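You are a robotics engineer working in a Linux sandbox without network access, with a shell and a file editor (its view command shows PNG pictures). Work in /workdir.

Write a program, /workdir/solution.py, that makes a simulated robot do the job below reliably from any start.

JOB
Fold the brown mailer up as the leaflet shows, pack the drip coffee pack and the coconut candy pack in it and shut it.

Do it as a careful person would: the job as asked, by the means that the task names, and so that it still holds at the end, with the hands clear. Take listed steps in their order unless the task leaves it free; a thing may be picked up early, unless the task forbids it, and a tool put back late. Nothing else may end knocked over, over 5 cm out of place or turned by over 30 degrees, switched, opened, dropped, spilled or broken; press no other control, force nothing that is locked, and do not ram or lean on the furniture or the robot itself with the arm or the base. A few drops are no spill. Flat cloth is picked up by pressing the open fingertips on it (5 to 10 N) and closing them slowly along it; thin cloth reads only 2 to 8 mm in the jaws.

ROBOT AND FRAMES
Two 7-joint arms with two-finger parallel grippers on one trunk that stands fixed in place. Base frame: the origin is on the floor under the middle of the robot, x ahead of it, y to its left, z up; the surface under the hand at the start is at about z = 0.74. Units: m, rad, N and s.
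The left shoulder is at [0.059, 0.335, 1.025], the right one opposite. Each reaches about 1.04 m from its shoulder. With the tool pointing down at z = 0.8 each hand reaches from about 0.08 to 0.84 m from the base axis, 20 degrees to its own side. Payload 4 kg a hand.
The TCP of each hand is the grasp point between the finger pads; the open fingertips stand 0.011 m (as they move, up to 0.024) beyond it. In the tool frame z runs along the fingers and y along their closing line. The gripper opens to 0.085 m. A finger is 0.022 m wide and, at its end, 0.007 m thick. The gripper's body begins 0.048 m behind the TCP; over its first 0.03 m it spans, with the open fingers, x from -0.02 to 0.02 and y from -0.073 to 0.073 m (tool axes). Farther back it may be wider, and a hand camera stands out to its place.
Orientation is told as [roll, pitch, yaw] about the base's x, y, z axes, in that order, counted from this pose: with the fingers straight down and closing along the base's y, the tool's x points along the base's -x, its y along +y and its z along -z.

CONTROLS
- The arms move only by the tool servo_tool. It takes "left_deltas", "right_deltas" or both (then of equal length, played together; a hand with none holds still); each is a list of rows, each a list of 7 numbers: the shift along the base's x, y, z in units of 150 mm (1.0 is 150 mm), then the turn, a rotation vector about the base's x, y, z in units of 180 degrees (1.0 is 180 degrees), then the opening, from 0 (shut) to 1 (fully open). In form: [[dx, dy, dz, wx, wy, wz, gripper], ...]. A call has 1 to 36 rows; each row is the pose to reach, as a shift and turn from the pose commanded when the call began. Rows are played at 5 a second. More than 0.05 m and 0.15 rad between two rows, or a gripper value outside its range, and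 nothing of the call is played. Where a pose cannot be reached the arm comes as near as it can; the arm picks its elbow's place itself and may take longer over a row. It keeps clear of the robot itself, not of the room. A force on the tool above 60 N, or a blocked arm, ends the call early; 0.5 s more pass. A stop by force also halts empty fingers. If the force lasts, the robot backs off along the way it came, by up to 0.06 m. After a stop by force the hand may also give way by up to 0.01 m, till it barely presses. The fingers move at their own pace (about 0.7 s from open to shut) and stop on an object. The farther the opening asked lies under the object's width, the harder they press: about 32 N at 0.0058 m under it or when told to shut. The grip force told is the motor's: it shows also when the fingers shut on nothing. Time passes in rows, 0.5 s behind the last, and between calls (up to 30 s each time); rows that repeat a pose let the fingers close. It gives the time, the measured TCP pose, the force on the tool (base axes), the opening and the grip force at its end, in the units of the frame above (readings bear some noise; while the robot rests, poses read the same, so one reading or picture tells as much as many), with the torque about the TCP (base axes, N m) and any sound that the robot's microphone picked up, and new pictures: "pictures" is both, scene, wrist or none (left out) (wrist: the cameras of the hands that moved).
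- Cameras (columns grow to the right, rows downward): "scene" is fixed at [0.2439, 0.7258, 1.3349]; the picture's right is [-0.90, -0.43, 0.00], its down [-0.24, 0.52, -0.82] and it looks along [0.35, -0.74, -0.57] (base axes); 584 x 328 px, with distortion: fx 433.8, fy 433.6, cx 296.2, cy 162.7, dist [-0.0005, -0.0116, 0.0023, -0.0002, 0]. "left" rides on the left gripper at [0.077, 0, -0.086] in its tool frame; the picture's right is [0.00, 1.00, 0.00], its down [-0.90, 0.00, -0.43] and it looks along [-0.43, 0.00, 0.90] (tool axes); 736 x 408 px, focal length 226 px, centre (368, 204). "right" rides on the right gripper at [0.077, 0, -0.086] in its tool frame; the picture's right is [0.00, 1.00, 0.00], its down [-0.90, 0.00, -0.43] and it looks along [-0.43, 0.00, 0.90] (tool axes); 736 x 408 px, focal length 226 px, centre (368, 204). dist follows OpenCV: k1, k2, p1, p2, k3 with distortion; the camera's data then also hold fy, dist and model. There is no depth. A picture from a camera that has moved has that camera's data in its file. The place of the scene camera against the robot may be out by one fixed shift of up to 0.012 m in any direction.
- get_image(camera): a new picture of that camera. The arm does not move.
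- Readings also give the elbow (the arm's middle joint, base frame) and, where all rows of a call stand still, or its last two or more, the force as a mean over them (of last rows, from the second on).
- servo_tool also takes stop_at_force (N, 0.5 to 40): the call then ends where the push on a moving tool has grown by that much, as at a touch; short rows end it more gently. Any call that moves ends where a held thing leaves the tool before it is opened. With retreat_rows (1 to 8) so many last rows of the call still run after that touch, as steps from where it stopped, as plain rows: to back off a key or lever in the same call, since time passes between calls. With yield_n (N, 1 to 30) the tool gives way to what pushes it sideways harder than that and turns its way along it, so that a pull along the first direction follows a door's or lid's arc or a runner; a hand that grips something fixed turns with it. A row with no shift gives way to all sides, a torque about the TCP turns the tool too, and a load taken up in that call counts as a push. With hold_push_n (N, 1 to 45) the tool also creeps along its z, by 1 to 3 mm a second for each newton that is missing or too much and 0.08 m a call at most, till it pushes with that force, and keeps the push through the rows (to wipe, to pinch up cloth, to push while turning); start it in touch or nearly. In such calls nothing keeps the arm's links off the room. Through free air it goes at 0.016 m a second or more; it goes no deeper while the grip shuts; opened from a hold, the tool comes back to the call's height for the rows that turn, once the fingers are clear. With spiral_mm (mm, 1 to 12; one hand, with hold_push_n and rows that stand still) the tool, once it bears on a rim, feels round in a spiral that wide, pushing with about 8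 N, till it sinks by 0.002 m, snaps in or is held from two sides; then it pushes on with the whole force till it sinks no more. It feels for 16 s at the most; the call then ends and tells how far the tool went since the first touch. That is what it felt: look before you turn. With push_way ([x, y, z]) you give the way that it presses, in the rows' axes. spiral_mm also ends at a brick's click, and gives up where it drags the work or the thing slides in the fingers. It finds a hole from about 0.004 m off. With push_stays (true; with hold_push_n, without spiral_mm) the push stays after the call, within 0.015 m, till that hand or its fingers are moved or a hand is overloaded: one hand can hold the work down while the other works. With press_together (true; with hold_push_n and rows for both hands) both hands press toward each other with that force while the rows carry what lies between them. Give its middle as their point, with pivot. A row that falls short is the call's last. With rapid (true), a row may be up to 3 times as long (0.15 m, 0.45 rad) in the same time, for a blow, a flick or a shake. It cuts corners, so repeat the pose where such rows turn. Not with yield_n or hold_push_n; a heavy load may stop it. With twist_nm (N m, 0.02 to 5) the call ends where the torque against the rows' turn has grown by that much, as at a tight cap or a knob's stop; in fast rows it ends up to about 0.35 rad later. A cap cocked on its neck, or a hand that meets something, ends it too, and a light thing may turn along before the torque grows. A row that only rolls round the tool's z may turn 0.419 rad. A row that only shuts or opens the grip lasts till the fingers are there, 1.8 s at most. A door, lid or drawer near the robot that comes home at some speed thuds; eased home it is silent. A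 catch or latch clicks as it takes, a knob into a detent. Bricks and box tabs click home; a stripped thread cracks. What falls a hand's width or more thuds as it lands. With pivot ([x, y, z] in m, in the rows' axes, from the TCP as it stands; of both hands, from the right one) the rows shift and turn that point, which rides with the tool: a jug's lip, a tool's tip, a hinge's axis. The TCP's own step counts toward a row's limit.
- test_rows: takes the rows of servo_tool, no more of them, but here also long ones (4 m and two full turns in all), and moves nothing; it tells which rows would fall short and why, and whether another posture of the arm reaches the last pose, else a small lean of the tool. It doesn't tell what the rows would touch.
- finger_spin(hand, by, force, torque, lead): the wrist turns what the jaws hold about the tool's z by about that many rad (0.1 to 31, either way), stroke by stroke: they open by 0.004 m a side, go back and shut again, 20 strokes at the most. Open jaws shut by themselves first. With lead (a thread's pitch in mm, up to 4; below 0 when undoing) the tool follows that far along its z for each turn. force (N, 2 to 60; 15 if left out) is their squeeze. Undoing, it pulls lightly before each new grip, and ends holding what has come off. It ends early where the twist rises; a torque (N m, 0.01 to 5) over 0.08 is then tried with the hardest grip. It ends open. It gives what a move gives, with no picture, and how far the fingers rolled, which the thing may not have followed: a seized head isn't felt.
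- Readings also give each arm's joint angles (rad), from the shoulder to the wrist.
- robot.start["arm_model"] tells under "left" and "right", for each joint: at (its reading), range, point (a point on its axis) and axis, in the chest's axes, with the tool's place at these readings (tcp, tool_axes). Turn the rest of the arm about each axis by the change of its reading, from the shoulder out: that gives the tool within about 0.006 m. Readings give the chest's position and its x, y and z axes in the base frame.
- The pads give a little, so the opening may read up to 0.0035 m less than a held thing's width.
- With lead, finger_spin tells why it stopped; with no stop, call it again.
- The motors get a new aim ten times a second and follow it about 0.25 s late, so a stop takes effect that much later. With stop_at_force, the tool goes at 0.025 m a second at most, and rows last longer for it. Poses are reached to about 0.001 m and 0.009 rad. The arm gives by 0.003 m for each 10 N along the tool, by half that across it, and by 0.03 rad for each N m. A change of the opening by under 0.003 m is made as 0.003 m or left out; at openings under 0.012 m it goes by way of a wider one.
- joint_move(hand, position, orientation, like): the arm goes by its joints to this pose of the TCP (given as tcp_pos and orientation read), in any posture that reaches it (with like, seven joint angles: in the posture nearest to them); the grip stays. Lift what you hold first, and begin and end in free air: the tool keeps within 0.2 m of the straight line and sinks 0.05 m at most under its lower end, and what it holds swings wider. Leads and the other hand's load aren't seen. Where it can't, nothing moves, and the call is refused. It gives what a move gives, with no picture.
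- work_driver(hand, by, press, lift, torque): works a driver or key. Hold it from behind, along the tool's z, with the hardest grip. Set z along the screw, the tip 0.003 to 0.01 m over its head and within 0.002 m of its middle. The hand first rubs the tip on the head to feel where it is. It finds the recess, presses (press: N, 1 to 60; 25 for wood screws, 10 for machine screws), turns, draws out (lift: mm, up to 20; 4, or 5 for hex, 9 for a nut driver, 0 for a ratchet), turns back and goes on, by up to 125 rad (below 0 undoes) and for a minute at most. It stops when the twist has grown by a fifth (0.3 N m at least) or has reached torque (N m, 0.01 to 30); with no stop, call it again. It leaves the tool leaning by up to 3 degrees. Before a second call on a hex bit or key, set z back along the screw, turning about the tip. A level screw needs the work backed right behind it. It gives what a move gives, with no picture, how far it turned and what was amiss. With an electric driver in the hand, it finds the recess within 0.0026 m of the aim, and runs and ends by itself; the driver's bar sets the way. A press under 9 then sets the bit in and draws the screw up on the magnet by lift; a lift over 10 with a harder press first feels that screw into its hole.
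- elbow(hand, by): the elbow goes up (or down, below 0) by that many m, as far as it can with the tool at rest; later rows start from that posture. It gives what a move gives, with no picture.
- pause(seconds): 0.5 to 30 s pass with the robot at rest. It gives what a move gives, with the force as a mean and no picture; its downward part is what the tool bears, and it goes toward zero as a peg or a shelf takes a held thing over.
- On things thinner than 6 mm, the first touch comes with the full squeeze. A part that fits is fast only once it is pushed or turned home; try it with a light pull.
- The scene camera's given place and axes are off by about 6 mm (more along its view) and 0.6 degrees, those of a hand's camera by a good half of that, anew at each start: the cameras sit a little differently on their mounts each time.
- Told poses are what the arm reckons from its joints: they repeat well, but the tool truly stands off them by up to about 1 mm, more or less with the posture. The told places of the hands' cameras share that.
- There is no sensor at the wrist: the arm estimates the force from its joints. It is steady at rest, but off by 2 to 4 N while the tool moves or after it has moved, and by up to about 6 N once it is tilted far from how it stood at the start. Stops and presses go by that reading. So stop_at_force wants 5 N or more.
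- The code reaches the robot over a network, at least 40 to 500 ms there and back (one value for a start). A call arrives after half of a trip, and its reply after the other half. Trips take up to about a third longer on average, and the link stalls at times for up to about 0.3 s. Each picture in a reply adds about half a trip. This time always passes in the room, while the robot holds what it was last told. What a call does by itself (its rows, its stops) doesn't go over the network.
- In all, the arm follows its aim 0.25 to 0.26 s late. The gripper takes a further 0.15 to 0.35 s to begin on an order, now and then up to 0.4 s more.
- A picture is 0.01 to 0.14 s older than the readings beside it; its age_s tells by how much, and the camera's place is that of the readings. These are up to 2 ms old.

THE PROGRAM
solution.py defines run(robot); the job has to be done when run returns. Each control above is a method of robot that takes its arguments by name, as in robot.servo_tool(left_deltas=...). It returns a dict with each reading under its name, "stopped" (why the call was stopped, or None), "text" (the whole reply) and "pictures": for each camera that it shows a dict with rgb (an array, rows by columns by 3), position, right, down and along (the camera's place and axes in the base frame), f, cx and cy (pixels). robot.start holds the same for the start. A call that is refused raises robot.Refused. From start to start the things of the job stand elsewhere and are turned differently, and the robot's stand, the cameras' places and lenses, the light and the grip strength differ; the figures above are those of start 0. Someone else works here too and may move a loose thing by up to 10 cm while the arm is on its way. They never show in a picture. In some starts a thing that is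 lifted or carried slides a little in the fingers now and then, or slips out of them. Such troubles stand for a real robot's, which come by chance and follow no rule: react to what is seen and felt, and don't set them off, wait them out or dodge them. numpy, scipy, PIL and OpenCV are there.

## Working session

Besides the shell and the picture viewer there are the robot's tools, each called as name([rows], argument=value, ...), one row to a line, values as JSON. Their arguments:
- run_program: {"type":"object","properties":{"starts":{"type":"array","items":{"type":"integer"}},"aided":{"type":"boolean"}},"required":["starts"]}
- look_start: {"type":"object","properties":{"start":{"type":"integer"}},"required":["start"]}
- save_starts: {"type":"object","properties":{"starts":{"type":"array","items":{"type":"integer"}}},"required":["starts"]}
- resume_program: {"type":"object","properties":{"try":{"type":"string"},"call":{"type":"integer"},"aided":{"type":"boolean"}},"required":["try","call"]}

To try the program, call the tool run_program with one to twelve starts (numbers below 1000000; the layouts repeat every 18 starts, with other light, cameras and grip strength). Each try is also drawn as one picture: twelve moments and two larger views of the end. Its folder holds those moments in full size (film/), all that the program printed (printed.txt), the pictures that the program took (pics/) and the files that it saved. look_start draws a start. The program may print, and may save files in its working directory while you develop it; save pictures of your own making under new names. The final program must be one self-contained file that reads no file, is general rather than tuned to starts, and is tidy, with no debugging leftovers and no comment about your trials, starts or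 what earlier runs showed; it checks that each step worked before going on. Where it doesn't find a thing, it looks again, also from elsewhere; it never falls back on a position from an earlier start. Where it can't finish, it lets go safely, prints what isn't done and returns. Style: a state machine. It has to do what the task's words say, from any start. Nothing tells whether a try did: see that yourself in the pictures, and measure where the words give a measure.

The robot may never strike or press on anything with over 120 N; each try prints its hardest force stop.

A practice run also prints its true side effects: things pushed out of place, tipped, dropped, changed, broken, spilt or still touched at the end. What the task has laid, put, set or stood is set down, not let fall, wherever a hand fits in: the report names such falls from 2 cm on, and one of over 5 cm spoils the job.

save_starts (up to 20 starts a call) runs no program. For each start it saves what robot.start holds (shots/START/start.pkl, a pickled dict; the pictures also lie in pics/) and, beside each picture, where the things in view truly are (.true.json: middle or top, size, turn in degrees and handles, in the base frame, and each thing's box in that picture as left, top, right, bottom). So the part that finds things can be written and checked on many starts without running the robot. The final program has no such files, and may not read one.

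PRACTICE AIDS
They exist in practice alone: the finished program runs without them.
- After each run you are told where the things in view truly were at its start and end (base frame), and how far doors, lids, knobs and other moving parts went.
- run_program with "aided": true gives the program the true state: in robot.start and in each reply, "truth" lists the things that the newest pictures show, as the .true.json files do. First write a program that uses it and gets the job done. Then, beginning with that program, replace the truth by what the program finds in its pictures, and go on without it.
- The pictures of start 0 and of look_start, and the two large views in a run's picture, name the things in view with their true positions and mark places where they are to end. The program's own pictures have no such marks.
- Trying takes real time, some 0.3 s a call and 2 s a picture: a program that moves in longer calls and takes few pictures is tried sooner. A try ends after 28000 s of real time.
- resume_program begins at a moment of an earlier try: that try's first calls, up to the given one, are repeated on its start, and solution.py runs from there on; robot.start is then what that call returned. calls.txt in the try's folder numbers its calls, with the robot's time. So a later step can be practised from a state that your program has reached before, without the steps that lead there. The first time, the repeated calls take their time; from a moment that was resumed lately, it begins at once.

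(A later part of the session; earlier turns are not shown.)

```bash
cd /workdir && cat src/a_motion.py src/b_model.py
```

```text
"""Folds the brown mailer, packs the drip coffee and the coconut candy in it and shuts it.

Lengths are in metres and angles in degrees. The parts, in order: moving the arms, models of the
mailer and the packs, finding them with the hands' cameras, the handling steps, and the state machine.
"""
from collections import Counter

import numpy as np
import cv2
from scipy.spatial.transform import Rotation

DEG = np.pi / 180
EX, EY, UP = np.eye(3)
TOOL_DOWN = np.diag([-1.0, 1.0, -1.0])
NOSE = 0.024          # shut fingertips beyond the TCP
STROKE = 0.085        # widest opening
PAD_WIDTH = 0.022
PAD_THICK = 0.007
TABLE = 0.74          # height of the table's top


class Trouble(Exception):
    """A step did not come off."""


def vec(*a):
    return np.array(a, float)


def unit(v):
    return v / np.linalg.norm(v)


def turn(axis, degrees):
    return Rotation.from_rotvec(np.asarray(axis, float) * degrees * DEG).as_matrix()


def wrap(degrees):
    return (degrees + 180) % 360 - 180


def sin(degrees):
    return np.sin(degrees * DEG)


def cos(degrees):
    return np.cos(degrees * DEG)


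def tool_axes(lean, yaw):
    """Tool axes for a wrist that leans toward lean[:2] (degrees) and a roll of yaw."""
    return turn([-lean[1], lean[0], 0], 1) @ turn(UP, yaw) @ TOOL_DOWN


def lean_and_yaw(axes):
    back = -axes[:, 2]
    flat = np.hypot(back[0], back[1])
    lean = back[:2] * np.arctan2(flat, back[2]) / DEG / max(flat, 1e-9)
    rest = turn([-lean[1], lean[0], 0], -1) @ axes @ TOOL_DOWN
    return lean, np.arctan2(rest[1, 0], rest[0, 0]) / DEG


def tip_reach(opening):
    """How far the fingertips stand beyond the TCP at this opening."""
    return np.sqrt(0.0575 ** 2 - (opening / 2 - 0.0056) ** 2) - 0.033


def tip_corners(opening, fingers=(-1, 1)):
    """Corners of the fingertips in the tool frame, from the nose."""
    outline = ((0, 0), (PAD_THICK, 0), (0.013, -0.006))
    return np.array([[x * PAD_WIDTH / 2, finger * (opening / 2 + y), tip_reach(opening) - NOSE + z]
                     for x in (-1, 1) for finger in fingers for y, z in outline])


class Pose:
    """Where the nose (the middle of the shut fingertips) is, the tool's axes and the opening."""

    def __init__(self, nose, axes, opening):
        self.nose, self.axes, self.opening = np.array(nose, float), axes, opening

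    @property
    def tcp(self):
        return self.nose - NOSE * self.axes[:, 2]

    def moved(self, shift):
        return Pose(self.nose + shift, self.axes, self.opening)

    def opened(self, opening):
        return Pose(self.nose, self.axes, opening)


def facing(camera, lean=(0, 0, 0)):
    """Tool axes with the camera on that side and the wrist leaning that way (degrees)."""
    return tool_axes(lean, np.arctan2(-camera[1], -camera[0]) / DEG)


def touching(point, way, axes, opening, fingers=(-1, 1)):
    """Pose in which the fingertips, coming along way, just touch point."""
    corners = tip_corners(opening, fingers) @ axes.T
    reach = corners @ way
    share = np.exp((reach - reach.max()) / 0.0015)
    contact = share @ corners / share.sum()
    return Pose(point - contact - way * (reach.max() - contact @ way), axes, opening)


class Hand:
    """One arm: its commanded pose, and the cutting of ways into rows."""

    def __init__(self, name, reading):
        self.name = name
        self.side = 1 if name == "left" else -1
        self.shoulder = vec(0.059, 0.335 * self.side, 0)
        self.carries = None
        self.read(reading)
        self.pose = self.measured
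        rough = self.side * (2.6 - self.joints[6]) / DEG
        self.yaw = rough + wrap(lean_and_yaw(self.pose.axes)[1] - rough)

    def read(self, reading):
        get = lambda key: np.array(reading[f"{self.name}_{key}"], float)
        axes = Rotation.from_euler("xyz", get("orientation")).as_matrix() @ TOOL_DOWN
        self.measured = Pose(get("tcp_pos") + NOSE * axes[:, 2], axes, min(float(get("opening")), STROKE))
        self.force, self.squeeze, self.joints = get("wrist_force"), get("grasp_force"), get("joint angles")

    def yaw_of(self, axes):
        """The roll, counted so that the last joint never has to pass its end."""
        return self.side * ((self.side * lean_and_yaw(axes)[1] + 40) % 360 - 40)

    def wrung(self, axes):
        """How far these axes roll the last joint from the middle of its range."""
        return abs(self.yaw_of(axes) - 180 * self.side)

    def homeward(self, point):
        """The level step from point to under the shoulder."""
        return (self.shoulder - point) * (1, 1, 0)

    def adopt(self, share=1.0):
        """Take the measured pose for the commanded one."""
        old, new = self.pose, self.measured
        twist = Rotation.from_matrix(new.axes @ old.axes.T).as_rotvec()
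        self.pose = Pose(old.nose + share * (new.nose - old.nose), turn(twist, share / DEG) @ old.axes, old.opening)
        self.yaw += wrap(lean_and_yaw(self.pose.axes)[1] - self.yaw)

    def rows(self, goals, step=0.035, spin=7.5):
        """Poses, one a row, that lead through the goals."""
        rows, pose, yaw = [], self.pose, self.yaw
        for goal in goals:
            lean0, lean1 = lean_and_yaw(pose.axes)[0], lean_and_yaw(goal.axes)[0]
            same = np.allclose(goal.axes, pose.axes, atol=0.02)
            yaw1 = yaw + wrap(lean_and_yaw(goal.axes)[1] - yaw) if same else self.yaw_of(goal.axes)
            between = lambda t: tool_axes(lean0 + t * (lean1 - lean0), yaw + t * (yaw1 - yaw))
            swing = 100 / DEG * max(Rotation.from_matrix(between(t + 0.01) @ between(t).T).magnitude() for t in (0, 0.5, 0.99))
            count = int(np.ceil(max(np.linalg.norm(goal.nose - pose.nose) / step, swing / spin, 1) - 1e-6))
            for t in np.arange(1, count + 1) / count:
                rows.append(Pose(pose.nose + t * (goal.nose - pose.nose), between(t), goal.opening))
            pose, yaw = goal, yaw1
        return rows

    def deltas(self, rows):
        start = self.pose
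        return [[*map(float, (row.tcp - start.tcp) / 0.15),
                 *map(float, Rotation.from_matrix(row.axes @ start.axes.T).as_rotvec() / np.pi),
                 float(np.clip(row.opening / STROKE, 0, 1))] for row in rows]

    def gaps(self, rows):
        """How far the hand truly is from each row."""
        here = self.measured
        return np.array([np.linalg.norm(row.nose - here.nose) + 0.1 * np.linalg.norm(row.axes - here.axes)
                         for row in rows])

    def advance(self, rows):
        for row in rows:
            self.yaw += wrap(lean_and_yaw(row.axes)[1] - self.yaw)
        self.pose = rows[-1]


class Arms:
    """Both arms. All motion goes through here."""

    def __init__(self, robot):
        self.robot = robot
        self.heard = ""
        self.hands = self.left, self.right = Hand("left", robot.start), Hand("right", robot.start)

    def on(self, side):
        return self.left if side > 0 else self.right

    def other(self, hand):
        return self.on(-hand.side)

    def call(self, control, **arguments):
        try:
            reply = getattr(self.robot, control)(**arguments)
        except self.robot.Refused as refusal:
            raise Trouble(str(refusal))
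        self.heard += reply.get("heard") or ""
        return reply

    def act(self, control, **arguments):
        reply = self.call(control, **arguments)
        for hand in self.hands:
            hand.read(reply)
        return reply

    def play(self, plan, loaded=False, **options):
        """Play rows for one or both hands. True if a touch that was asked for ended them.

        Later rows count from where a hand truly stands, unless it is loaded: then it only gives under its push.
        """
        length = max(map(len, plan.values()))
        plan = {hand: rows + rows[-1:] * (length - len(rows)) for hand, rows in plan.items()}
        first = 0
        while first < length:
            count = int(np.ceil((length - first) / np.ceil((length - first) / 36)))
            part = {hand: rows[first:first + count] for hand, rows in plan.items()}
            reply = self.act("servo_tool", **{f"{hand.name}_deltas": hand.deltas(rows) for hand, rows in part.items()}, **options)
            short = any(hand.gaps(rows)[-1] > 0.02 for hand, rows in part.items())
            stopped = reply["stopped"] or next((key for key in reply if "out of reach" in key and short), "")
            if stopped:
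                count = 1 + np.argmin(sum(hand.gaps(rows) for hand, rows in part.items()))
            for hand, rows in part.items():
                hand.advance(rows[:count])
                if stopped or "hold_push_n" in options:
                    hand.adopt()
                elif not loaded:
                    hand.adopt(1.0 if np.linalg.norm(hand.measured.nose - hand.pose.nose) > 0.0015 else 0.4)
            first += count
            if "as was asked" in stopped:
                return True
            if "left the tool" in stopped:
                # Card that both fingers merely touched counts as held, so parting from it is no loss.
                for hand in plan:
                    if hand.carries:
                        pack, hand.carries = hand.carries, None
                        raise Trouble(f"the {pack.name} slipped out of the fingers")
            elif stopped:
                raise Trouble(stopped)
        return False

    def go(self, hand, *goals, step=0.035, spin=7.5, **options):
        return self.play({hand: hand.rows(goals, step, spin)}, **options)

    def go_both(self, ways, step=0.035, **options):
        return self.play({hand: hand.rows(goals, step) for hand, goals in ways.items()}, **options)

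    def stay(self, seconds):
        self.act("pause", seconds=seconds)

    def creep(self, hand, *goals):
        """Go slowly where nothing should be in the way, and stop if something is."""
        if self.go(hand, *goals, step=0.005, stop_at_force=8):
            raise Trouble(f"the {hand.name} hand met something on its way")

    def feel(self, hand, way, distance, force=5):
        """Move along way until the hand touches something."""
        return self.go(hand, hand.pose.moved(way * distance), step=0.0015, stop_at_force=force)

    def back_off(self):
        """Set down what is carried, let go and draw both hands clear; the one that pins the mailer goes last."""
        for hand in sorted(self.hands, key=lambda hand: hand.force[2]):
            hand.adopt()
            if hand.carries:
                self.feel(hand, -UP, hand.pose.nose[2] - TABLE + 0.01)
                hand.carries.laid, hand.carries = True, None
            free = hand.pose.opened(min(hand.measured.opening + (0.005 if hand.squeeze > 3 else 0), STROKE))
            if free.nose[2] < TABLE + 0.24:
                back = free.moved(-0.1 * free.axes[:, 2])
                home = hand.homeward(back.nose)
                high = back.moved(UP * (TABLE + 0.28 - back.nose[2]) + unit(home) * max(np.linalg.norm(home) - 0.54, 0))
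                self.go(hand, free, free, free, back, high, step=0.015)


CARD = 0.003          # thickness of the card
SIDES = {1: "left", -1: "right"}


class Frame:
    """A place on the table. For the mailer: the middle of its floor, u toward the lid, v to the left of u."""

    def __init__(self, x, y, heading):
        self.origin, self.heading = vec(x, y, TABLE), heading
        self.u, self.v = vec(cos(heading), sin(heading), 0), vec(-sin(heading), cos(heading), 0)

    def at(self, u, v, w=0.0):
        return self.origin + u * self.u + v * self.v + w * UP

    def place(self, points):
        return self.origin + points @ np.array([self.u, self.v, UP])

    def local(self, points):
        return (points - self.origin) @ np.column_stack([self.u, self.v, UP])


def dotted(corners, pitch):
    """Points all round a polygon."""
    corners = np.array(corners, float)
    runs = []
    for start, end in zip(corners, np.roll(corners, -1, axis=0)):
        count = int(np.ceil(np.linalg.norm(end - start) / pitch))
        runs.append(start + np.outer(np.arange(count) / count, end - start))
    return np.vstack(runs)


def mailer_panels():
    """The cut of the blank. For each panel: its parent, the way out over its hinge, how far out that is, its corners."""
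    across = lambda half: half + [(u, -v) for u, v in half[::-1]]
    along = lambda half: half + [(-u, v) for u, v in half[::-1]]
    panels = {
        "floor": (None, EX, 0, across([(-0.0615, 0.098), (0.0615, 0.098)])),
        "front wall": ("floor", -EX, 0.0615, across([(-0.0615, 0.095), (-0.1245, 0.095), (-0.1245, 0.011), (-0.115, 0.005)])),
        "back wall": ("floor", EX, 0.0615, across([(0.0615, 0.095), (0.1245, 0.095)])),
        "lid": ("back wall", EX, 0.1245, across([(0.1245, 0.087), (0.244, 0.087)])),
        "tuck": ("lid", EX, 0.244, across([(0.244, 0.084), (0.285, 0.084), (0.2956, 0.0796), (0.3, 0.069)]))}
    ear = [(0.066, 0.095), (0.066, 0.15), (0.069, 0.153), (0.107, 0.153), (0.12, 0.13), (0.1225, 0.095)]
    wing = [(0.128, 0.087), (0.131, 0.102), (0.14, 0.116), (0.155, 0.129), (0.178, 0.142), (0.219, 0.142), (0.238, 0.087)]
    inner = [(0.0585, 0.168), (0.056, 0.2305), (0.044, 0.2305), (0.042, 0.233), (0.021, 0.233), (0.019, 0.2305)]
    for side, name in SIDES.items():
        for part, parent, hinge, corners in (
                ("outer wall", "floor", 0.098, along([(0.063, 0.098), (0.063, 0.161)])),
                ("wall top", f"{name} outer wall", 0.161, along([(0.0585, 0.161), (0.0585, 0.168)])),
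                ("inner wall", f"{name} wall top", 0.168, along(inner)),
                ("front ear", "front wall", 0.095, [(-u, v) for u, v in ear]),
                ("back ear", "back wall", 0.095, ear),
                ("wing", "lid", 0.087, wing)):
            panels[f"{name} {part}"] = (parent, side * EY, hinge, [(u, side * v) for u, v in corners])
    return panels


class Thing:
    """Something on the table, made of flat faces. Its state holds its place and the angles of its hinges."""

    def __init__(self, name, colour, faces):
        self.name, self.colour = name, colour
        self.state = {"x": 0.0, "y": 0.0, "heading": 0.0}
        ends = np.cumsum([len(face) for face in faces.values()])
        self.dots = np.vstack(list(faces.values()))
        self.faces = {key: np.arange(end - len(face), end) for (key, face), end in zip(faces.items(), ends)}
        self.next = np.concatenate([np.roll(face, -1) for face in self.faces.values()])
        self.last = np.concatenate([np.roll(face, 1) for face in self.faces.values()])

    @property
    def frame(self):
        return Frame(self.state["x"], self.state["y"], self.state["heading"])

    def move_to(self, frame):
        self.state.update(x=frame.origin[0], y=frame.origin[1], heading=frame.heading)

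    def outline(self):
        """The dots round all faces, and for each the step from the middle of the sheet to its surface."""
        return self.frame.place(self.dots), np.zeros_like(self.dots)


class Pack(Thing):
    """One of the two packs; its u runs along its length."""

    grain = 0.007

    def __init__(self, name, colour, length, width, height):
        ring = vec((1, 1), (-1, 1), (-1, -1), (1, -1)) * (length / 2, width / 2)
        faces = {"top": dotted([(*corner, height) for corner in ring], 0.004)}
        for index, (one, other) in enumerate(zip(ring, np.roll(ring, 1, axis=0))):
            faces[index] = dotted([(*one, 0), (*other, 0), (*other, height), (*one, height)], 0.004)
        super().__init__(name, colour, faces)
        self.length, self.width, self.height = length, width, height
        self.laid = True      # false from when it is lifted until it is set down


class Mailer(Thing):
    """The mailer at any stage of folding. A hinge's angle is 0 where it lies flat."""

    grain = 0.012
    height = CARD

    def __init__(self):
        self.panels = mailer_panels()
        faces = {name: dotted([(u, v, CARD / 2) for u, v in panel[3]], 0.006) for name, panel in self.panels.items()}
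        super().__init__("brown mailer", "card", faces)
        self.state.update(dict.fromkeys(self.panels, 0.0))
        self.loose = list(self.panels)[1:]

    def lock(self, side):
        """With its tabs in, a side wall stands fast and holds the front and the back square."""
        fast = {"front wall": 88, "back wall": 88}
        fast.update({f"{SIDES[side]} {part}": angle for part, angle in (
            ("outer wall", 90), ("wall top", 81), ("inner wall", 99), ("front ear", 90), ("back ear", 90))})
        self.state.update(fast)
        self.loose = [hinge for hinge in self.loose if hinge not in fast]

    def outline(self):
        frame = self.frame
        placed = {None: (np.column_stack([frame.u, frame.v, UP]), frame.origin)}
        dots, skin = np.empty_like(self.dots), np.empty_like(self.dots)
        for name, (parent, way, distance, _) in self.panels.items():
            hinge = way * distance + UP * CARD / 2
            base, origin = placed[parent]
            axes = base @ turn((way[1], -way[0], 0), self.state[name])
            placed[name] = axes, origin + (base - axes) @ hinge
            dots[self.faces[name]] = self.dots[self.faces[name]] @ axes.T + placed[name][1]
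            skin[self.faces[name]] = axes[:, 2] * CARD / 2
        return dots, skin
```

```bash
cd /workdir && cat src/b_vision.py
```

```text
PLACE = {"x": 0.02, "y": 0.02, "heading": 6}      # how far a fit may expect to shift a thing
MOUNT = vec(0.003, 0.003, 0.003, 0.3, 0.3, 0.3)   # how far a hand's camera may sit off its told place and axes
CELL = 0.006
GRID = np.stack(np.meshgrid(np.arange(0.2, 1.1, CELL), np.arange(-0.66, 0.66, CELL), [TABLE], indexing="ij"), -1)[:, :, 0]
MIDDLE = GRID[(np.abs(GRID[..., 0] - 0.64) < 0.14) & (np.abs(GRID[..., 1]) < 0.55)]      # sure to be on the table
DIM = 3.9             # log of the brightness under which colour tells little


def ramp(values, low, high):
    return np.clip((values - low) / (high - low), 0, 1)


def closed(mask, size):
    return cv2.morphologyEx(np.asarray(mask, np.float32), cv2.MORPH_CLOSE, np.ones((size, size), np.uint8))


class Camera:
    """A hand's camera: how it sits on its mount, and the hues in which it has shown the table."""

    def __init__(self):
        self.mount = np.zeros(6)
        self.hues = []

    def balanced(self, bands, samples):
        """A picture's red, blue and light, counted from the table's. That is the greenest of the samples by and large."""
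        samples = samples[:, samples[2] > DIM]
        if samples.shape[1] > 200:
            self.hues.append(np.median(samples[:2, np.abs(samples[0] - np.quantile(samples[0], 0.15)) < 0.05], axis=1))
        hue = np.median(self.hues or [(-0.2, -0.15)], axis=0).astype(np.float32)
        red, blue, light = bands[0] - hue[0], bands[1] - hue[1], bands[2]
        bare = (np.abs(red) < 0.05) & (np.abs(blue) < 0.05) & (light > DIM)
        return red, blue, light - (np.median(light[bare]) if bare.sum() > 1500 else 4.85)


class View:
    """One picture, its pixels sorted by how their colour differs from the table's."""

    def __init__(self, picture, camera):
        self.picture, self.mount = picture, camera.mount
        rgb = cv2.GaussianBlur(np.asarray(picture["rgb"], np.float32), (0, 0), 0.9)
        red, green, blue = np.log(rgb + 4).transpose(2, 0, 1)
        bands = red - green, blue - green, np.ascontiguousarray(green)
        red, blue, light = camera.balanced(bands, np.array([self.read(band, self.project(MIDDLE)) for band in bands]))
        lit = ramp(light, -1.7, -1.3)
        table = ramp(np.abs(red), 0.26, 0.08) * ramp(blue, -0.3, -0.2) * ramp(blue, 0.16, 0.1) * ramp(light, -1.1, -0.8)
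        reddish = ramp(red + blue, 0.3, 0.42) * ramp(red, 0.3, 0.38)
        card = ramp(red, 0.2, 0.3) * ramp(red - blue, 0.3, 0.42) * (1 - reddish) * lit
        printed = ramp(cv2.morphologyEx(light, cv2.MORPH_TOPHAT, np.ones((7, 7), np.uint8)), 0.1, 0.3)
        self.masks = {"red": red, "table": table, "card": card, "print": printed,
                      "room": np.minimum(table + reddish * lit, 1),
                      "bare": table * ramp(light, 0.4, 0.25) * (1 - closed(printed, 15)),     # glare gives a pack the table's hue
                      "brown": ramp(red, 0.2, 0.3) * closed(ramp(light, -0.15, -0.4) * ramp(red, 0.2, 0.3), 9),
                      "green": closed(ramp(red, -0.08, -0.18) * ramp(blue, 0.15, 0.05), 9)}

    def hide_fingers(self, pose):
        tip = tip_reach(pose.opening) - NOSE
        rings = ((0.012, pose.opening / 2, 0.013, tip), (0.02, 0.4 * pose.opening, 0.032, tip - 0.05), (0.02, 0, 0.07, -0.085))
        for finger in (-1, 1):
            for part in (rings[:2], rings[1:]):
                corners = [(side * x, finger * y, z) for x, inner, thick, z in part for side in (-1, 1) for y in (inner, inner + thick)]
                hull = cv2.convexHull(np.round(self.project(pose.nose + corners @ pose.axes.T)).astype(np.int32))
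                for mask in self.masks.values():
                    cv2.fillConvexPoly(mask, hull, 0)
        return self

    def camera(self):
        """The camera's place and its axes as rows, set right by what is known of its mount."""
        axes = np.array([self.picture[key] for key in ("right", "down", "along")], float)
        return self.picture["position"] + self.mount[:3] @ axes, turn(self.mount[3:], 1) @ axes

    def project(self, points):
        position, axes = self.camera()
        local = (points - position) @ axes.T
        plane = local[..., :2] / np.maximum(local[..., 2:], 0.01)
        return self.picture["f"] * plane + (self.picture["cx"] - 0.5, self.picture["cy"] - 0.5)

    @staticmethod
    def read(mask, pixels):
        """The mask's values at these pixels; nothing outside the picture."""
        grid = np.clip(pixels, -9, 9999).astype(np.float32).reshape(len(pixels), -1, 2)
        return cv2.remap(mask, grid, None, cv2.INTER_LINEAR).reshape(pixels.shape[:-1])

    def contrast(self, thing):
        """Masks of the thing's colour and of what may lie behind it."""
        own = self.masks[thing.colour]
        return own, self.masks["room"] if thing.colour == "card" else self.masks["bare"] * (1 - own)

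    def silhouette(self, thing):
        """The dots on the thing's silhouette: their numbers, their side of the sheet, their places and the way out in the picture."""
        dots, skin = thing.outline()
        pixels = self.project(dots)
        drawn = np.clip(pixels - np.maximum(pixels.min(axis=0), -400) + 8, -3000, 3000)
        cover = np.zeros(np.clip(drawn.max(axis=0)[::-1] + 8, 1, 1400).astype(int), np.float32)
        for face in thing.faces.values():
            cv2.fillPoly(cover, [np.round(drawn[face] * 8).astype(np.int32)], 1.0, shift=3)
        run = pixels[thing.next] - pixels[thing.last]
        out = run[:, ::-1] * (1, -1) / np.maximum(np.linalg.norm(run, axis=1, keepdims=True), 1e-6)
        step = self.read(cover, drawn[:, None] + out[:, None] * vec(-5, -2.5, 2.5, 5)[:, None]) @ (1, 1, -1, -1)
        chosen = np.flatnonzero(np.abs(step) > 1.7)
        out = out[chosen] * np.sign(step[chosen, None])
        side = np.sign(np.sum((self.project(dots[chosen] + skin[chosen]) - pixels[chosen]) * out, axis=1))[:, None]
        return chosen, side, dots[chosen] + side * skin[chosen], out

    def votes(self, thing, margin, shifts=np.zeros((1, 3)), every=1):
        """For each shift of the thing: how many dots of its silhouette lie within margin of an edge, and how many plainly don't."""
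        _, _, dots, out = self.silhouette(thing)
        if not len(dots):
            return np.zeros((2, len(shifts)))
        dots, out = dots[::every], out[::every] @ self.camera()[1][:2] * margin
        own, behind = self.contrast(thing)
        inner, outer = (self.project(dots + way * out + shifts[:, None]) for way in (-1, 1))
        agree = self.read(own, inner) * self.read(behind, outer)
        differ = np.maximum(self.read(behind, inner), self.read(own, outer))
        return np.array([agree.sum(1), differ.sum(1)])

    def overlap(self, thing):
        """The pixels of its own colour that the thing would cover, less those of the background."""
        dots, skin = thing.outline()
        own, behind = self.contrast(thing)
        cover = np.zeros(own.shape, np.uint8)
        for surface in (dots - skin, dots + skin):
            pixels = np.round(np.clip(self.project(surface), -3000, 3000) * 8).astype(np.int32)
            for face in thing.faces.values():
                cv2.fillPoly(cover, [pixels[face]], 1, shift=3)
        return own[cover > 0].sum() - behind[cover > 0].sum()

    def edges(self, thing, reach):
        """The silhouette's dots that have an edge within reach (pixels), and where along their way out it lies."""
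        chosen, side, dots, out = self.silhouette(thing)
        if not len(dots):
            return chosen, side, out, np.zeros(0)
        pixels = self.project(dots)
        line = pixels[:, None] + out[:, None] * np.arange(-reach - 4, reach + 5)[:, None]
        own, behind = (np.lib.stride_tricks.sliding_window_view(self.read(mask, line), 9, axis=1) for mask in self.contrast(thing))
        clean = own[..., :2].mean(2) * behind[..., 6:].mean(2)
        offset = 3.5 - behind[..., 1:8].sum(2)
        best = np.argmax(clean - 0.3 * np.abs(offset) - 0.01 * np.abs(np.arange(-reach, reach + 1)), axis=1)
        pick = np.arange(len(dots)), best
        good = (clean[pick] > 0.6) & (np.abs(offset[pick]) < 1)
        return chosen[good], side[good], out[good], (np.sum(pixels * out, axis=1) + best - reach + offset[pick])[good]


def search(thing, views, area, headings):
    """Put the thing at the place in area (a mask on GRID) and at the heading that suit the pictures best."""
    stride = round(thing.grain / CELL)
    spots = GRID[::stride, ::stride]
    coloured = sum(view.read(view.masks[thing.colour], view.project(spots + UP * thing.height)) for view in views) > 0.7
    spots = spots[(closed(coloured, 9) > 0) & area[::stride, ::stride]]
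    if not len(spots):
        return
    thing.move_to(Frame(*np.median(spots, axis=0)[:2], 0))
    shifts, scores = spots - thing.frame.origin, []
    for heading in headings:
        thing.state["heading"] = heading
        scores.append(vec(1, -1) @ sum(view.votes(thing, thing.grain, shifts, every=4) for view in views))
    turned, spot = np.unravel_index(np.argmax(scores), np.shape(scores))
    thing.move_to(Frame(*spots[spot, :2], headings[turned]))


def around(point, radius):
    return np.linalg.norm(GRID[..., :2] - point[:2], axis=2) < radius


def footprint(thing, frames):
    """The cells of GRID that the thing covers in any of these places."""
    cells = np.zeros(GRID.shape[:2], np.uint8)
    for frame in frames:
        dots = np.round((frame.place(thing.dots) - GRID[0, 0])[:, 1::-1] / CELL).astype(np.int32)
        for face in thing.faces.values():
            cv2.fillPoly(cells, [dots[face]], 1)
    return cells > 0


def overlap(thing, views, **changes):
    """How well the thing would fill its colour in the pictures with these changes to its state."""
    state = dict(thing.state)
    thing.state.update(changes)
    score = sum(view.overlap(thing) for view in views)
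    thing.state.update(state)
    return score


def scan(thing, views, hinge):
    """Set a hinge to another angle if that suits the pictures plainly better. True if it did."""
    believed = thing.state[hinge]
    scores = {angle: overlap(thing, views, **{hinge: angle}) - 150 - abs(angle - believed) for angle in range(-30, 121, 5)}
    scores[believed] = overlap(thing, views)
    thing.state[hinge] = max(scores, key=scores.get)
    return thing.state[hinge] != believed


def unmoved(thing, views):
    """Whether the thing fills its colour in the pictures better where it is believed to be than a little way off."""
    rivals = [overlap(thing, views, **{key: thing.state[key] + way * step})
              for key, step in (("x", 0.02), ("y", 0.02), ("heading", 10)) for way in (1, -1)]
    return overlap(thing, views) > max(*rivals, 0)


def fit(thing, views, leeway, mounts=()):
    """Lay the thing's silhouette on the edges in the pictures, changing what leeway names and the cameras' mounts."""
    start = vec(*(thing.state[key] for key in leeway))
    scale = np.concatenate([list(leeway.values()), *[MOUNT] * len(mounts)])

    def take(change):
        values = change * scale
        thing.state.update(zip(leeway, start + values[:len(start)]))
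        for mount, value in zip(mounts, values[len(start):].reshape(-1, 6)):
            mount[:] = value

    def misses(change):
        take(change)
        dots, skin = thing.outline()
        return np.concatenate([np.sum(view.project(dots[chosen] + side * skin[chosen]) * out, axis=1) - edge
                               for view, (chosen, side, out, edge) in zip(views, marks)])

    change = np.zeros(len(scale))
    for reach in (12, 8, 5, 3, 3):
        take(change)
        marks = [view.edges(thing, reach) for view in views]
        miss = misses(change)
        slope = np.column_stack([misses(change + 0.01 * one) - miss for one in np.eye(len(scale))]) / 0.01
        step = np.zeros(len(scale))
        for _ in range(6):
            weight = 1 / (1 + ((miss + slope @ step) / (reach / 4)) ** 2)
            firmness = slope.T @ (weight[:, None] * slope) + np.eye(len(scale))
            step = -np.linalg.solve(firmness, slope.T @ (weight * miss) + change)
        change += step
    take(change)


def agreement(thing, views):
    """How many dots of the thing's silhouette the pictures bear out, and how many they go against."""
    return sum(view.votes(thing, 0.007) for view in views)[:, 0]


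def borne_out(thing, views):
    agree, differ = agreement(thing, views)
    return agree > 60 and differ < 0.35 * agree


def label(view, box, height):
    """The uppermost pack in the box, by the print on its top at that height: its colour and its frame. None if there is none."""
    u, v = np.meshgrid(np.arange(-0.058, 0.058, 0.001), np.arange(-0.087, 0.087, 0.001))
    points = box.place(np.dstack([u, v, np.full_like(u, height)]))
    pixels = view.project(points)
    printed = closed(view.read(view.masks["print"], pixels) > 0.4, 5).astype(np.uint8)
    outlines = cv2.findContours(printed, cv2.RETR_EXTERNAL, cv2.CHAIN_APPROX_SIMPLE)[0]
    hull = max(map(cv2.convexHull, outlines), key=cv2.contourArea, default=None)
    if hull is None or cv2.contourArea(hull) < 2000:
        return None
    patch = cv2.fillConvexPoly(np.zeros_like(printed), hull, 1) > 0
    corners = cv2.boxPoints(cv2.minAreaRect(points[patch][:, :2].astype(np.float32)))
    length = max(corners[1] - corners[0], corners[2] - corners[1], key=np.linalg.norm)
    colour = "green" if np.quantile(view.read(view.masks["red"], pixels)[patch], 0.25) < 0.1 else "brown"
    return colour, Frame(*corners.mean(axis=0), np.arctan2(length[1], length[0]) / DEG)


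class Table:
    """What the pictures tell of the table: its near edge, and how far it is clear before the leaflet begins."""

    def __init__(self, views):
        seen = lambda key: np.max([view.read(view.masks[key], view.project(GRID)) for view in views], axis=0) > 0.6
        x, middle = GRID[:, 0, 0], np.abs(GRID[0, :, 1]) < 0.4
        self.edge = x[np.argmax(seen("table")[:, middle].mean(axis=1) > 0.25)]
        across = seen("table")[(x > self.edge) & (x < self.edge + 0.45)].mean(axis=0) > 0.25
        self.top = np.outer(x > self.edge, np.maximum.accumulate(across) & np.maximum.accumulate(across[::-1])[::-1])
        known = (seen("table") | seen("card") | seen("brown") | seen("green")) & self.top
        self.clear = closed(known, 3) > 0
        blocked = ((~self.clear[:, middle]).sum(axis=1) > 3) & (x > self.edge + 0.3)
        self.far = x[np.argmax(blocked)] if blocked.any() else x[-1]


class Sight:
    """What the hands' cameras have found: the table, the mailer and the packs."""

    SHIFTS = (vec(0, 0, 0), vec(0.07, 0, 0.04), vec(-0.07, 0, 0.06))

    def __init__(self, arms):
        self.arms, self.hands = arms, arms.hands
        self.cameras = {hand: Camera() for hand in self.hands}
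        self.mailer = Mailer()
        self.packs = [Pack("coconut candy pack", "green", 0.1, 0.05, 0.018),
                      Pack("drip coffee pack", "brown", 0.115, 0.052, 0.019)]
        self.table = None

    def take(self, *hands):
        pictures = {hand: self.arms.call("get_image", camera=hand.name)["pictures"][hand.name] for hand in hands}
        return [View(picture, self.cameras[hand]).hide_fingers(hand.measured) for hand, picture in pictures.items()]

    def look_in(self, middle):
        """Pictures of middle from high on both sides."""
        self.arms.go_both({hand: [Pose(middle + 0.19 * hand.side * EY + 0.29 * UP, facing(hand.side * EY, 25 * hand.side * EY), 0)]
                           for hand in self.hands})
        return self.take(*self.hands)

    def look_round(self, shift):
        """Pictures of the whole table: first outward, then inward."""
        middle = vec(0.56, 0, TABLE) + shift
        self.arms.go_both({hand: [Pose(middle + 0.25 * hand.side * EY + 0.3 * UP, facing(-hand.side * EY), 0)] for hand in self.hands})
        return self.take(*self.hands) + self.look_in(middle)

    def survey(self):
        """Find everything while the blank lies flat, and learn from it how the cameras sit on the hands."""
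        views = self.take(*self.hands)
        for shift in self.SHIFTS:
            views += self.look_round(shift)
            self.table = Table(views)
            search(self.mailer, views[-4:], self.table.top, range(0, 360, 6))
            fit(self.mailer, views, PLACE, [camera.mount for camera in self.cameras.values()])
            if all(borne_out(self.mailer, pair) for pair in (views[-4:-2], views[-2:])) and all(
                    self.spot_pack(pack, views[-4:], self.table.top) for pack in self.packs):
                return
            views = []
        raise Trouble("the mailer and the packs weren't all found")

    def spot_pack(self, pack, views, area):
        believed = pack.frame
        search(pack, views, area, range(0, 180, 12))
        fit(pack, views, PLACE)
        found = borne_out(pack, views)
        if not found:
            pack.move_to(believed)
        return found

    def find_pack(self, pack):
        for shift in self.SHIFTS:
            if self.spot_pack(pack, self.look_round(shift), self.table.top):
                return
        raise Trouble(f"the {pack.name} is nowhere to be seen")

    def find_mailer(self, expected=None):
        """Find the mailer again. expected holds the hinges that are in doubt, with the angles that they should have."""
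        mailer, expected = self.mailer, expected or {}
        believed = {**mailer.state, **expected}
        for shift, radius in zip(self.SHIFTS, (0.14, 0.25, 0.4)):
            mailer.state.update(believed)
            dots, _ = mailer.outline()
            views = self.look_in((dots.min(axis=0) + dots.max(axis=0)) / 2 * (1, 1, 0) + TABLE * UP + shift)
            for _ in range(3):
                search(mailer, views, around(vec(believed["x"], believed["y"]), radius), believed["heading"] + np.arange(-42, 43, 6))
                fit(mailer, views, PLACE)
                if not any([scan(mailer, views, hinge) for hinge in expected]):
                    break
            fit(mailer, views, {**PLACE, **{hinge: 4 for hinge in mailer.loose if mailer.state[hinge]}})
            if borne_out(mailer, views) and unmoved(mailer, views):
                return views
        mailer.state.update(believed)
        raise Trouble("the mailer isn't to be seen in the shape it should have")

    def confirm(self, *hands):
        """A last look before a hand touches the mailer, which may have been moved meanwhile."""
        views = self.take(*hands)
        if not unmoved(self.mailer, views):
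            raise Trouble("the mailer is no longer where it was")
        return views
```

```bash
cd /workdir && cat src/c_clear.py src/d_job.py
```

```text
CARRY = 0.027         # height at which a pack is carried over the table: just clear of the other


def drag_path(mailer, table, start, goal):
    """The blank's way in one drag toward goal: it turns no farther than the wrists can follow, and keeps off the leaflet."""
    swing = np.clip(1.35 * wrap(goal.heading - start.heading), -66, 66)     # the fingertips slip a little
    path = [start]
    for share in np.linspace(0, 1, 33):
        heading = start.heading + share * swing
        middle = start.at(0.06, 0) + share * (goal.at(0.06, 0) - start.at(0.06, 0))
        x, y, _ = middle - 0.06 * Frame(0, 0, heading).u
        too_far = Frame(x, y, heading).place(mailer.dots)[:, 0].max() - table.far + 0.025
        path.append(Frame(x - max(too_far, 0), y, heading))
    return path


def drag_tracks(hands, table, path):
    """For each hand the track of a spot on the blank, for as much of path as both can follow with room to spare."""
    spots = [(u, side * v) for side in SIDES for u, v in ((0, 0.05), (0.093, 0.05), (-0.093, 0.05), (0.185, 0.04), (0, 0.13), (0, 0.2))]

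    def room(pair):
        left, right = pair
        spans = [np.linalg.norm(hand.homeward(track), axis=1).max() for hand, track in zip(hands, pair)]
        x = np.concatenate(pair)[:, 0]
        return min(np.linalg.norm(left[0] - right[0]) - 0.2, (left - right)[:, 1].min() - 0.08,
                   x.min() - table.edge - 0.02, table.far - 0.07 - x.max(), 0.69 - max(spans))

    for count in range(len(path), 8, -4):
        tracks = [np.array([frame.at(*spot) for frame in path[:count]]) for spot in spots]
        pair = max(((left, right) for left in tracks for right in tracks), key=room)
        if room(pair) > 0:
            break
    return pair


def drag_blank(arms, sight, goal):
    """Slide and turn the flat blank toward goal, with a fingertip of each hand on it."""
    mailer = sight.mailer
    path = drag_path(mailer, sight.table, mailer.frame, goal)
    pair = drag_tracks(arms.hands, sight.table, path)
    path = path[:len(pair[0])]
    ways = {hand: [Pose(point + CARD * UP, turn(UP, frame.heading - (path[0].heading + path[-1].heading) / 2) @ facing(hand.side * EY), 0)
                   for point, frame in zip(track, path)] for hand, track in zip(arms.hands, pair)}
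    raised = lambda index, height: {hand: [way[index].moved(height * UP)] for hand, way in ways.items()}
    arms.go_both(raised(0, 0.08))
    sight.confirm(*arms.hands)
    arms.go_both(raised(0, 0.025))
    if arms.go_both(raised(0, 0.004), step=0.005, stop_at_force=8):
        raise Trouble("something lies where the blank should be")
    arms.go_both(raised(0, -0.013), step=0.003, loaded=True)
    arms.go_both({hand: [pose.moved(-0.013 * UP) for pose in way] for hand, way in ways.items()}, loaded=True)
    arms.go_both(raised(-1, 0.02), step=0.008)
    arms.go_both(raised(-1, 0.1))
    mailer.move_to(path[-1])


def over_pack(hand, pack):
    """The pose that takes a pack across its width, the fingertips just clear of the table."""
    frame = pack.frame
    home = hand.homeward(frame.origin)
    lean = unit(home) * np.clip((np.linalg.norm(home) - 0.685) * 170, 0, 20)
    axes = min((facing(way * frame.u, lean) for way in (1, -1)), key=hand.wrung)
    lowest = (tip_corners(pack.width) @ axes.T)[:, 2].min()
    nose = frame.at(0, 0, pack.height / 2) + axes[:, 2] * (pack.height / 2 - 0.004 + lowest) / -axes[2, 2]
    return Pose(nose, axes, pack.width + 0.028)


def high_over(hand, pose):
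    """A pose well above this one and drawn in toward the shoulder."""
    return pose.moved(0.15 * UP + 0.08 * unit(hand.homeward(pose.nose)))


def draw_near(arms, hand, pack):
    """Slide a pack toward the shoulder, the fingertips on its top."""
    home = unit(hand.homeward(pack.frame.origin))
    top = touching(pack.frame.at(0, 0, pack.height + 0.008) - 0.012 * home, -UP, facing(-home, 30 * home), 0.015)
    arms.go(hand, top.moved(0.06 * UP + 0.03 * home))
    arms.creep(hand, top)
    arms.feel(hand, -UP, 0.016, force=8)
    arms.go(hand, hand.pose.moved(0.09 * home - 0.003 * UP), step=0.008, loaded=True)
    arms.go(hand, hand.pose.moved(0.06 * UP))
    pack.move_to(Frame(*(pack.frame.origin + 0.07 * home)[:2], pack.state["heading"]))


def pick_up(arms, sight, pack):
    """Take a pack from the table, after a close look. Returns the hand."""
    for _ in range(5):
        hand, seen = arms.on(pack.state["y"]), pack.frame
        grip = over_pack(hand, pack)
        hover = grip.moved(-0.1 * grip.axes[:, 2])
        arms.go(hand, high_over(hand, hover), hover)
        close = sight.spot_pack(pack, sight.take(hand), around(seen.origin, 0.16))
        if not close:
            arms.go(hand, high_over(hand, hover))
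            sight.find_pack(pack)
        if np.linalg.norm(pack.frame.origin - seen.origin) > 0.02:
            continue
        if not close:
            arms.go(hand, high_over(hand, hover), hover)
        # Far out the hand must lean, which may raise one finger over the pack.
        grip = over_pack(hand, pack)
        if abs(grip.axes[2, 1]) < sin(5) and -grip.axes[2, 2] > cos(18):
            break
        draw_near(arms, hand, pack)
    else:
        raise Trouble(f"the {pack.name} doesn't stay where it can be taken")
    arms.go(hand, grip.moved(0.035 * UP))
    take_hold(arms, hand, pack, grip)
    return hand


def take_hold(arms, hand, pack, grip):
    arms.creep(hand, grip)
    arms.go(hand, *[grip.opened(pack.width - 0.005)] * 6, loaded=True)
    check_grip(hand, pack)
    pack.laid = False


def check_grip(hand, pack):
    hand.carries = pack if hand.squeeze > 4 and hand.measured.opening < pack.width + 0.004 else None
    if not hand.carries:
        raise Trouble(f"the {pack.name} isn't between the fingers")


def put_down(arms, hand, lift):
    """Lower the pack till it rests and draw the fingers up. They open barely, or they would wedge in the box."""
    pack = hand.carries
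    check_grip(hand, pack)
    if not arms.feel(hand, -UP, 0.035):
        raise Trouble(f"nothing to set the {pack.name} on")
    hand.carries, pack.laid = None, True
    free = hand.pose.opened(pack.width + 0.0035)
    arms.go(hand, *[free] * 4, free.moved(lift * UP), step=0.012)


def place_for(pack, hand, table, busy):
    """The nearest place where the pack is out of the way, or None if it is so already."""
    reach = np.arange(-12, 13) * CELL
    offsets = np.stack(np.meshgrid(reach, reach, [0], indexing="ij"), -1)[:, :, 0]
    shape = (np.abs(offsets @ pack.frame.u) < pack.length / 2) & (np.abs(offsets @ pack.frame.v) < pack.width / 2)
    gap = lambda free: cv2.erode(cv2.distanceTransform(free.astype(np.uint8), cv2.DIST_L2, 5), shape.astype(np.uint8)) * CELL
    distance, clearance = np.linalg.norm(GRID - pack.frame.origin, axis=2), gap(~busy)
    here = np.argmin(distance)
    if clearance.flat[here] > 0.012:
        return None
    span = np.linalg.norm(hand.homeward(GRID), axis=2)
    fits = (clearance > 0.028) & (gap(table.clear) > 0.04) & (span < max(span.flat[here], 0.705))
    if not fits.any():
        raise Trouble(f"there is no room for the {pack.name}")
    return GRID[fits][np.argmin(distance[fits])]


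def shift_pack(arms, sight, pack, place):
    """Move a pack to another place on the table, barely lifted."""
    hand = pick_up(arms, sight, pack)
    start, goal = hand.pose, Frame(*place[:2], pack.state["heading"])
    end = Pose(start.nose + goal.origin - pack.frame.origin, start.axes, start.opening)
    arms.go(hand, start.moved(CARRY * UP), end.moved(CARRY * UP), end.moved(0.012 * UP), step=0.015)
    put_down(arms, hand, 0.04)
    arms.go(hand, high_over(hand, hand.pose))
    pack.move_to(goal)


def pack_in(arms, sight, pack, base):
    """Fetch a pack and lay it in the middle of the box, on whatever reaches up to base."""
    hand = pick_up(arms, sight, pack)
    box = sight.mailer.frame
    side = side_of(hand, box)
    grip, axes = hand.pose, facing(side * box.v)
    held = lambda u, v, w: Pose(box.at(u, v * side, w), axes, grip.opening)
    way = [grip.moved(CARRY * UP), held(-0.03, 0.21, CARRY), held(-0.01, 0.19, 0.085), held(-0.005, 0.02, 0.085), held(0, 0, 0.08)]
    arms.go(hand, *way[:2], step=0.02)
    sight.confirm(arms.other(hand))
    check_grip(hand, pack)
    arms.go(hand, *way[2:], step=0.025)
    arms.go(hand, held(0, 0, base + 0.015), step=0.005, stop_at_force=8)
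    if hand.pose.nose[2] > TABLE + 0.055:
        arms.go(hand, *way[::-1], step=0.02)
        raise Trouble(f"the {pack.name} doesn't pass the rim")
    put_down(arms, hand, 0.09)
    arms.go(hand, aside(box, side, axes, hand.pose.opening))


def look_inside(arms, sight, hand, pack, base):
    """Whether the pack lies uppermost in the box. If so, its place is noted."""
    box = sight.mailer.frame
    side = side_of(hand, box)
    over = Pose(box.at(-0.015, 0, 0.13), facing(side * box.v), 0.055)
    arms.go(hand, over)
    found = label(*sight.confirm(hand), box, base + pack.height)
    arms.go(hand, aside(box, side, over.axes, over.opening))
    if found and found[0] == pack.colour:
        pack.move_to(found[1])
        return True
    return False


def clear_of_flaps(pack, box):
    """Whether a pack in the box leaves room for the tuck and the wings."""
    u, v, _ = box.local(pack.frame.place(pack.dots)).T
    return u.min() > -0.04 and np.abs(v).max() < 0.075


def lay_again(arms, hand, pack, box, base):
    """Take up a pack that has slipped into the box or lies askew in it, and lay it in the middle."""
    side = side_of(hand, box)
    # Deep in the box the walls leave the fingers' knuckles little room.
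    height, opening = (0.012, 0.062) if base < 0.01 else (base + 0.002, 0.08)
    at = lambda v, w, opening: Pose(box.at(0, v, w), facing(side * box.v), opening)
    v = box.local(pack.frame.origin)[1]
    arms.go(hand, at(v, 0.13, opening).moved(-0.015 * box.u), at(v, 0.06, opening))
    take_hold(arms, hand, pack, at(v, height, opening))
    arms.go(hand, *[at(place, height + 0.012, hand.pose.opening) for place in (v, 0)], step=0.008)
    put_down(arms, hand, 0.09)
    arms.go(hand, aside(box, side, hand.pose.axes, hand.pose.opening))


class Job:
    """The state machine. A state names the next one once the pictures show its step done; else it tries the step."""

    STEPS = {"survey": "finding the things", "clear_table": "making room", "place_blank": "laying the blank straight",
             "back_wall": "the back wall", "front_wall": "the front wall", "ears": "the ears", "sides": "the side walls",
             "pack": "packing", "flaps": "the lid's flaps", "shut": "shutting the lid"}
    TURNS = 8         # how often a state may be entered

    def __init__(self, robot):
        self.arms = Arms(robot)
        self.sight = Sight(self.arms)
        self.mailer, self.shape = self.sight.mailer, self.sight.mailer.state
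        self.step = "survey"
        self.packed = []

    def run(self):
        state, turns = self.step, Counter()
        while state != "done":
            if state in self.STEPS:
                self.step = state
            stage = self.step, state, len(self.packed)
            turns[stage] += 1
            if turns[stage] > self.TURNS:
                return self.give_up()
            try:
                state = getattr(self, state)()
            except Trouble as trouble:
                print(f"{self.STEPS[self.step]}: {trouble}")
                state = "recover"
        print("The mailer is folded, packed and shut.")

    def recover(self):
        """Draw clear, see how the mailer now lies and how far it is folded, and take the step up again."""
        self.arms.back_off()
        if self.step != "survey":
            self.sight.find_mailer({hinge: self.shape[hinge] for hinge in self.mailer.loose})
        return self.step

    def give_up(self):
        steps = list(self.STEPS)
        print("Not done: " + ", ".join(self.STEPS[step] for step in steps[steps.index(self.step):]))
        try:
            self.arms.back_off()
        except Trouble as trouble:
            print(f"The hands may not be clear: {trouble}")

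    @property
    def wall_place(self):
        """Where the blank lies while its front and back are raised: the lid to the left, an arm at each end."""
        table = self.sight.table
        return Frame(np.clip(0.55, table.edge + 0.13, table.far - 0.27), 0, 90)

    @property
    def box_place(self):
        """Where the rest is done: the lid toward the robot, an arm at each side."""
        return Frame(max(0.5, self.sight.table.edge + 0.095), 0, 180)

    @property
    def lid(self):
        return Lid(self.mailer.frame, self.shape["back wall"] + self.shape["lid"])

    def lies_at(self, place):
        box = self.mailer.frame
        return np.linalg.norm(box.origin - place.origin) < 0.025 and abs(wrap(box.heading - place.heading)) < 7

    def survey(self):
        self.sight.survey()
        return "clear_table"

    def clear_table(self):
        """Move a pack that lies where the blank or the hands will pass."""
        sight, x = self.sight, GRID[..., 0]
        path = [self.mailer.frame]
        for _ in range(3):
            path += drag_path(self.mailer, sight.table, path[-1], self.wall_place)
        busy = footprint(self.mailer, path) | around(self.box_place.origin, 0.25)
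        busy |= (x > self.box_place.origin[0] - 0.07) & (x < self.wall_place.origin[0] + 0.07)
        for pack, other in zip(sight.packs, sight.packs[::-1]):
            place = place_for(pack, self.arms.on(pack.state["y"]), sight.table, busy | around(other.frame.origin, 0.08))
            if place is not None:
                shift_pack(self.arms, sight, pack, place)
                sight.find_pack(pack)
                return "clear_table"
        return "place_blank"

    def place_blank(self):
        if self.lies_at(self.wall_place):
            return "back_wall"
        drag_blank(self.arms, self.sight, self.wall_place)
        self.sight.find_mailer()
        return "place_blank"

    def back_wall(self):
        if self.shape["back wall"] > 78:
            return "front_wall"
        if self.lid.angle < 15 and not self.lies_at(self.wall_place):
            return "place_blank"
        raise_back_wall(self.arms, self.sight)
        self.sight.find_mailer({"back wall": 88, "lid": -11, "tuck": 0, "front wall": 26, "left back ear": -28, "right back ear": -28})
        return "back_wall"

    def front_wall(self):
        if self.shape["front wall"] > 78:
            return "ears"
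        raise_front_wall(self.arms, self.sight)
        self.sight.find_mailer({"front wall": 88, "left front ear": -22, "right front ear": -22})
        return "front_wall"

    def place_box(self):
        """Bring the mailer, by its front wall, to where both arms reach it well."""
        carry_by_front_wall(self.arms, self.sight, self.box_place)
        self.sight.find_mailer()
        return self.step

    def ears(self):
        ears = {side: [f"{name} front ear", f"{name} back ear"] for side, name in SIDES.items()}
        side = next((side for side in SIDES if min(self.shape[ear] for ear in ears[side]) < 55), None)
        if side is None:
            return "sides"
        if not self.lies_at(self.box_place):
            return "place_box"
        holder = hold_floor(self.arms, self.sight, -side)
        fold_ears(self.arms, self.mailer.frame, side)
        let_go(self.arms, holder, self.mailer.frame, -side)
        self.sight.find_mailer(dict.fromkeys(ears[side], 87))
        return "ears"

    def sides(self):
        side = next((side for side, name in SIDES.items() if f"{name} outer wall" in self.mailer.loose), None)
        if side is None:
            return "pack"
        if not self.lies_at(self.box_place):
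            return "place_box"
        if "front wall" in self.mailer.loose:
            square_walls(self.arms, self.sight, -side)
        holder = hold_floor(self.arms, self.sight, -side)
        home = fold_side(self.arms, self.mailer, side)
        let_go(self.arms, holder, self.mailer.frame, -side)
        name = SIDES[side]
        self.sight.find_mailer({f"{name} outer wall": 90, f"{name} wall top": 81, f"{name} inner wall": 99})
        if home and self.shape[f"{name} outer wall"] > 80:
            self.mailer.lock(side)
        return "sides"

    def pack(self):
        pack = next((pack for pack in self.sight.packs if pack not in self.packed), None)
        if pack is None:
            return "flaps"
        if not self.lies_at(self.box_place):
            return "place_box"
        hand, base = self.arms.on(pack.state["y"]), CARD + sum(below.height for below in self.packed)
        if not look_inside(self.arms, self.sight, hand, pack, base):
            pack_in(self.arms, self.sight, pack, base)
        elif not (pack.laid and clear_of_flaps(pack, self.mailer.frame)):
            lay_again(self.arms, hand, pack, self.mailer.frame, base)
        else:
            self.packed.append(pack)
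            return "pack"
        self.sight.find_mailer()
        return "pack"

    def open_flaps(self):
        """The lid's flaps that still stand out, each with the hand that folds it."""
        flaps = {"tuck": self.arms.left} if self.shape["tuck"] < 40 else {}
        for hand in self.arms.hands:
            wing = f"{SIDES[side_of(hand, self.mailer.frame)]} wing"
            if self.shape[wing] < 80:
                flaps[wing] = hand
        return flaps

    def flaps(self):
        flaps = self.open_flaps()
        if not flaps:
            return "shut"
        if not self.lies_at(self.box_place):
            return "place_box"
        hand = next(iter(flaps.values()))
        expected = {flap: 61 if flap == "tuck" else 100 for flap in flaps if flaps[flap] is hand}
        hold_front(self.arms, self.sight, self.arms.other(hand))
        for flap in expected:
            (fold_tuck if flap == "tuck" else fold_wing)(self.arms, hand, self.lid)
        leave_front(self.arms, self.arms.other(hand), self.mailer.frame)
        self.sight.find_mailer(expected)
        return "flaps"

    def shut(self):
        if self.lid.angle > 172 and self.shape["tuck"] > 75:
            return "done"
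        if self.open_flaps():
            return "flaps"
        if not self.lies_at(self.box_place):
            return "place_box"
        hold_side(self.arms, self.sight, self.arms.left)
        shut_lid(self.arms, self.arms.right, self.lid)
        self.sight.find_mailer({"lid": 91, "tuck": 88, "left wing": 95, "right wing": 95})
        return "shut"


def run(robot):
    Job(robot).run()
```

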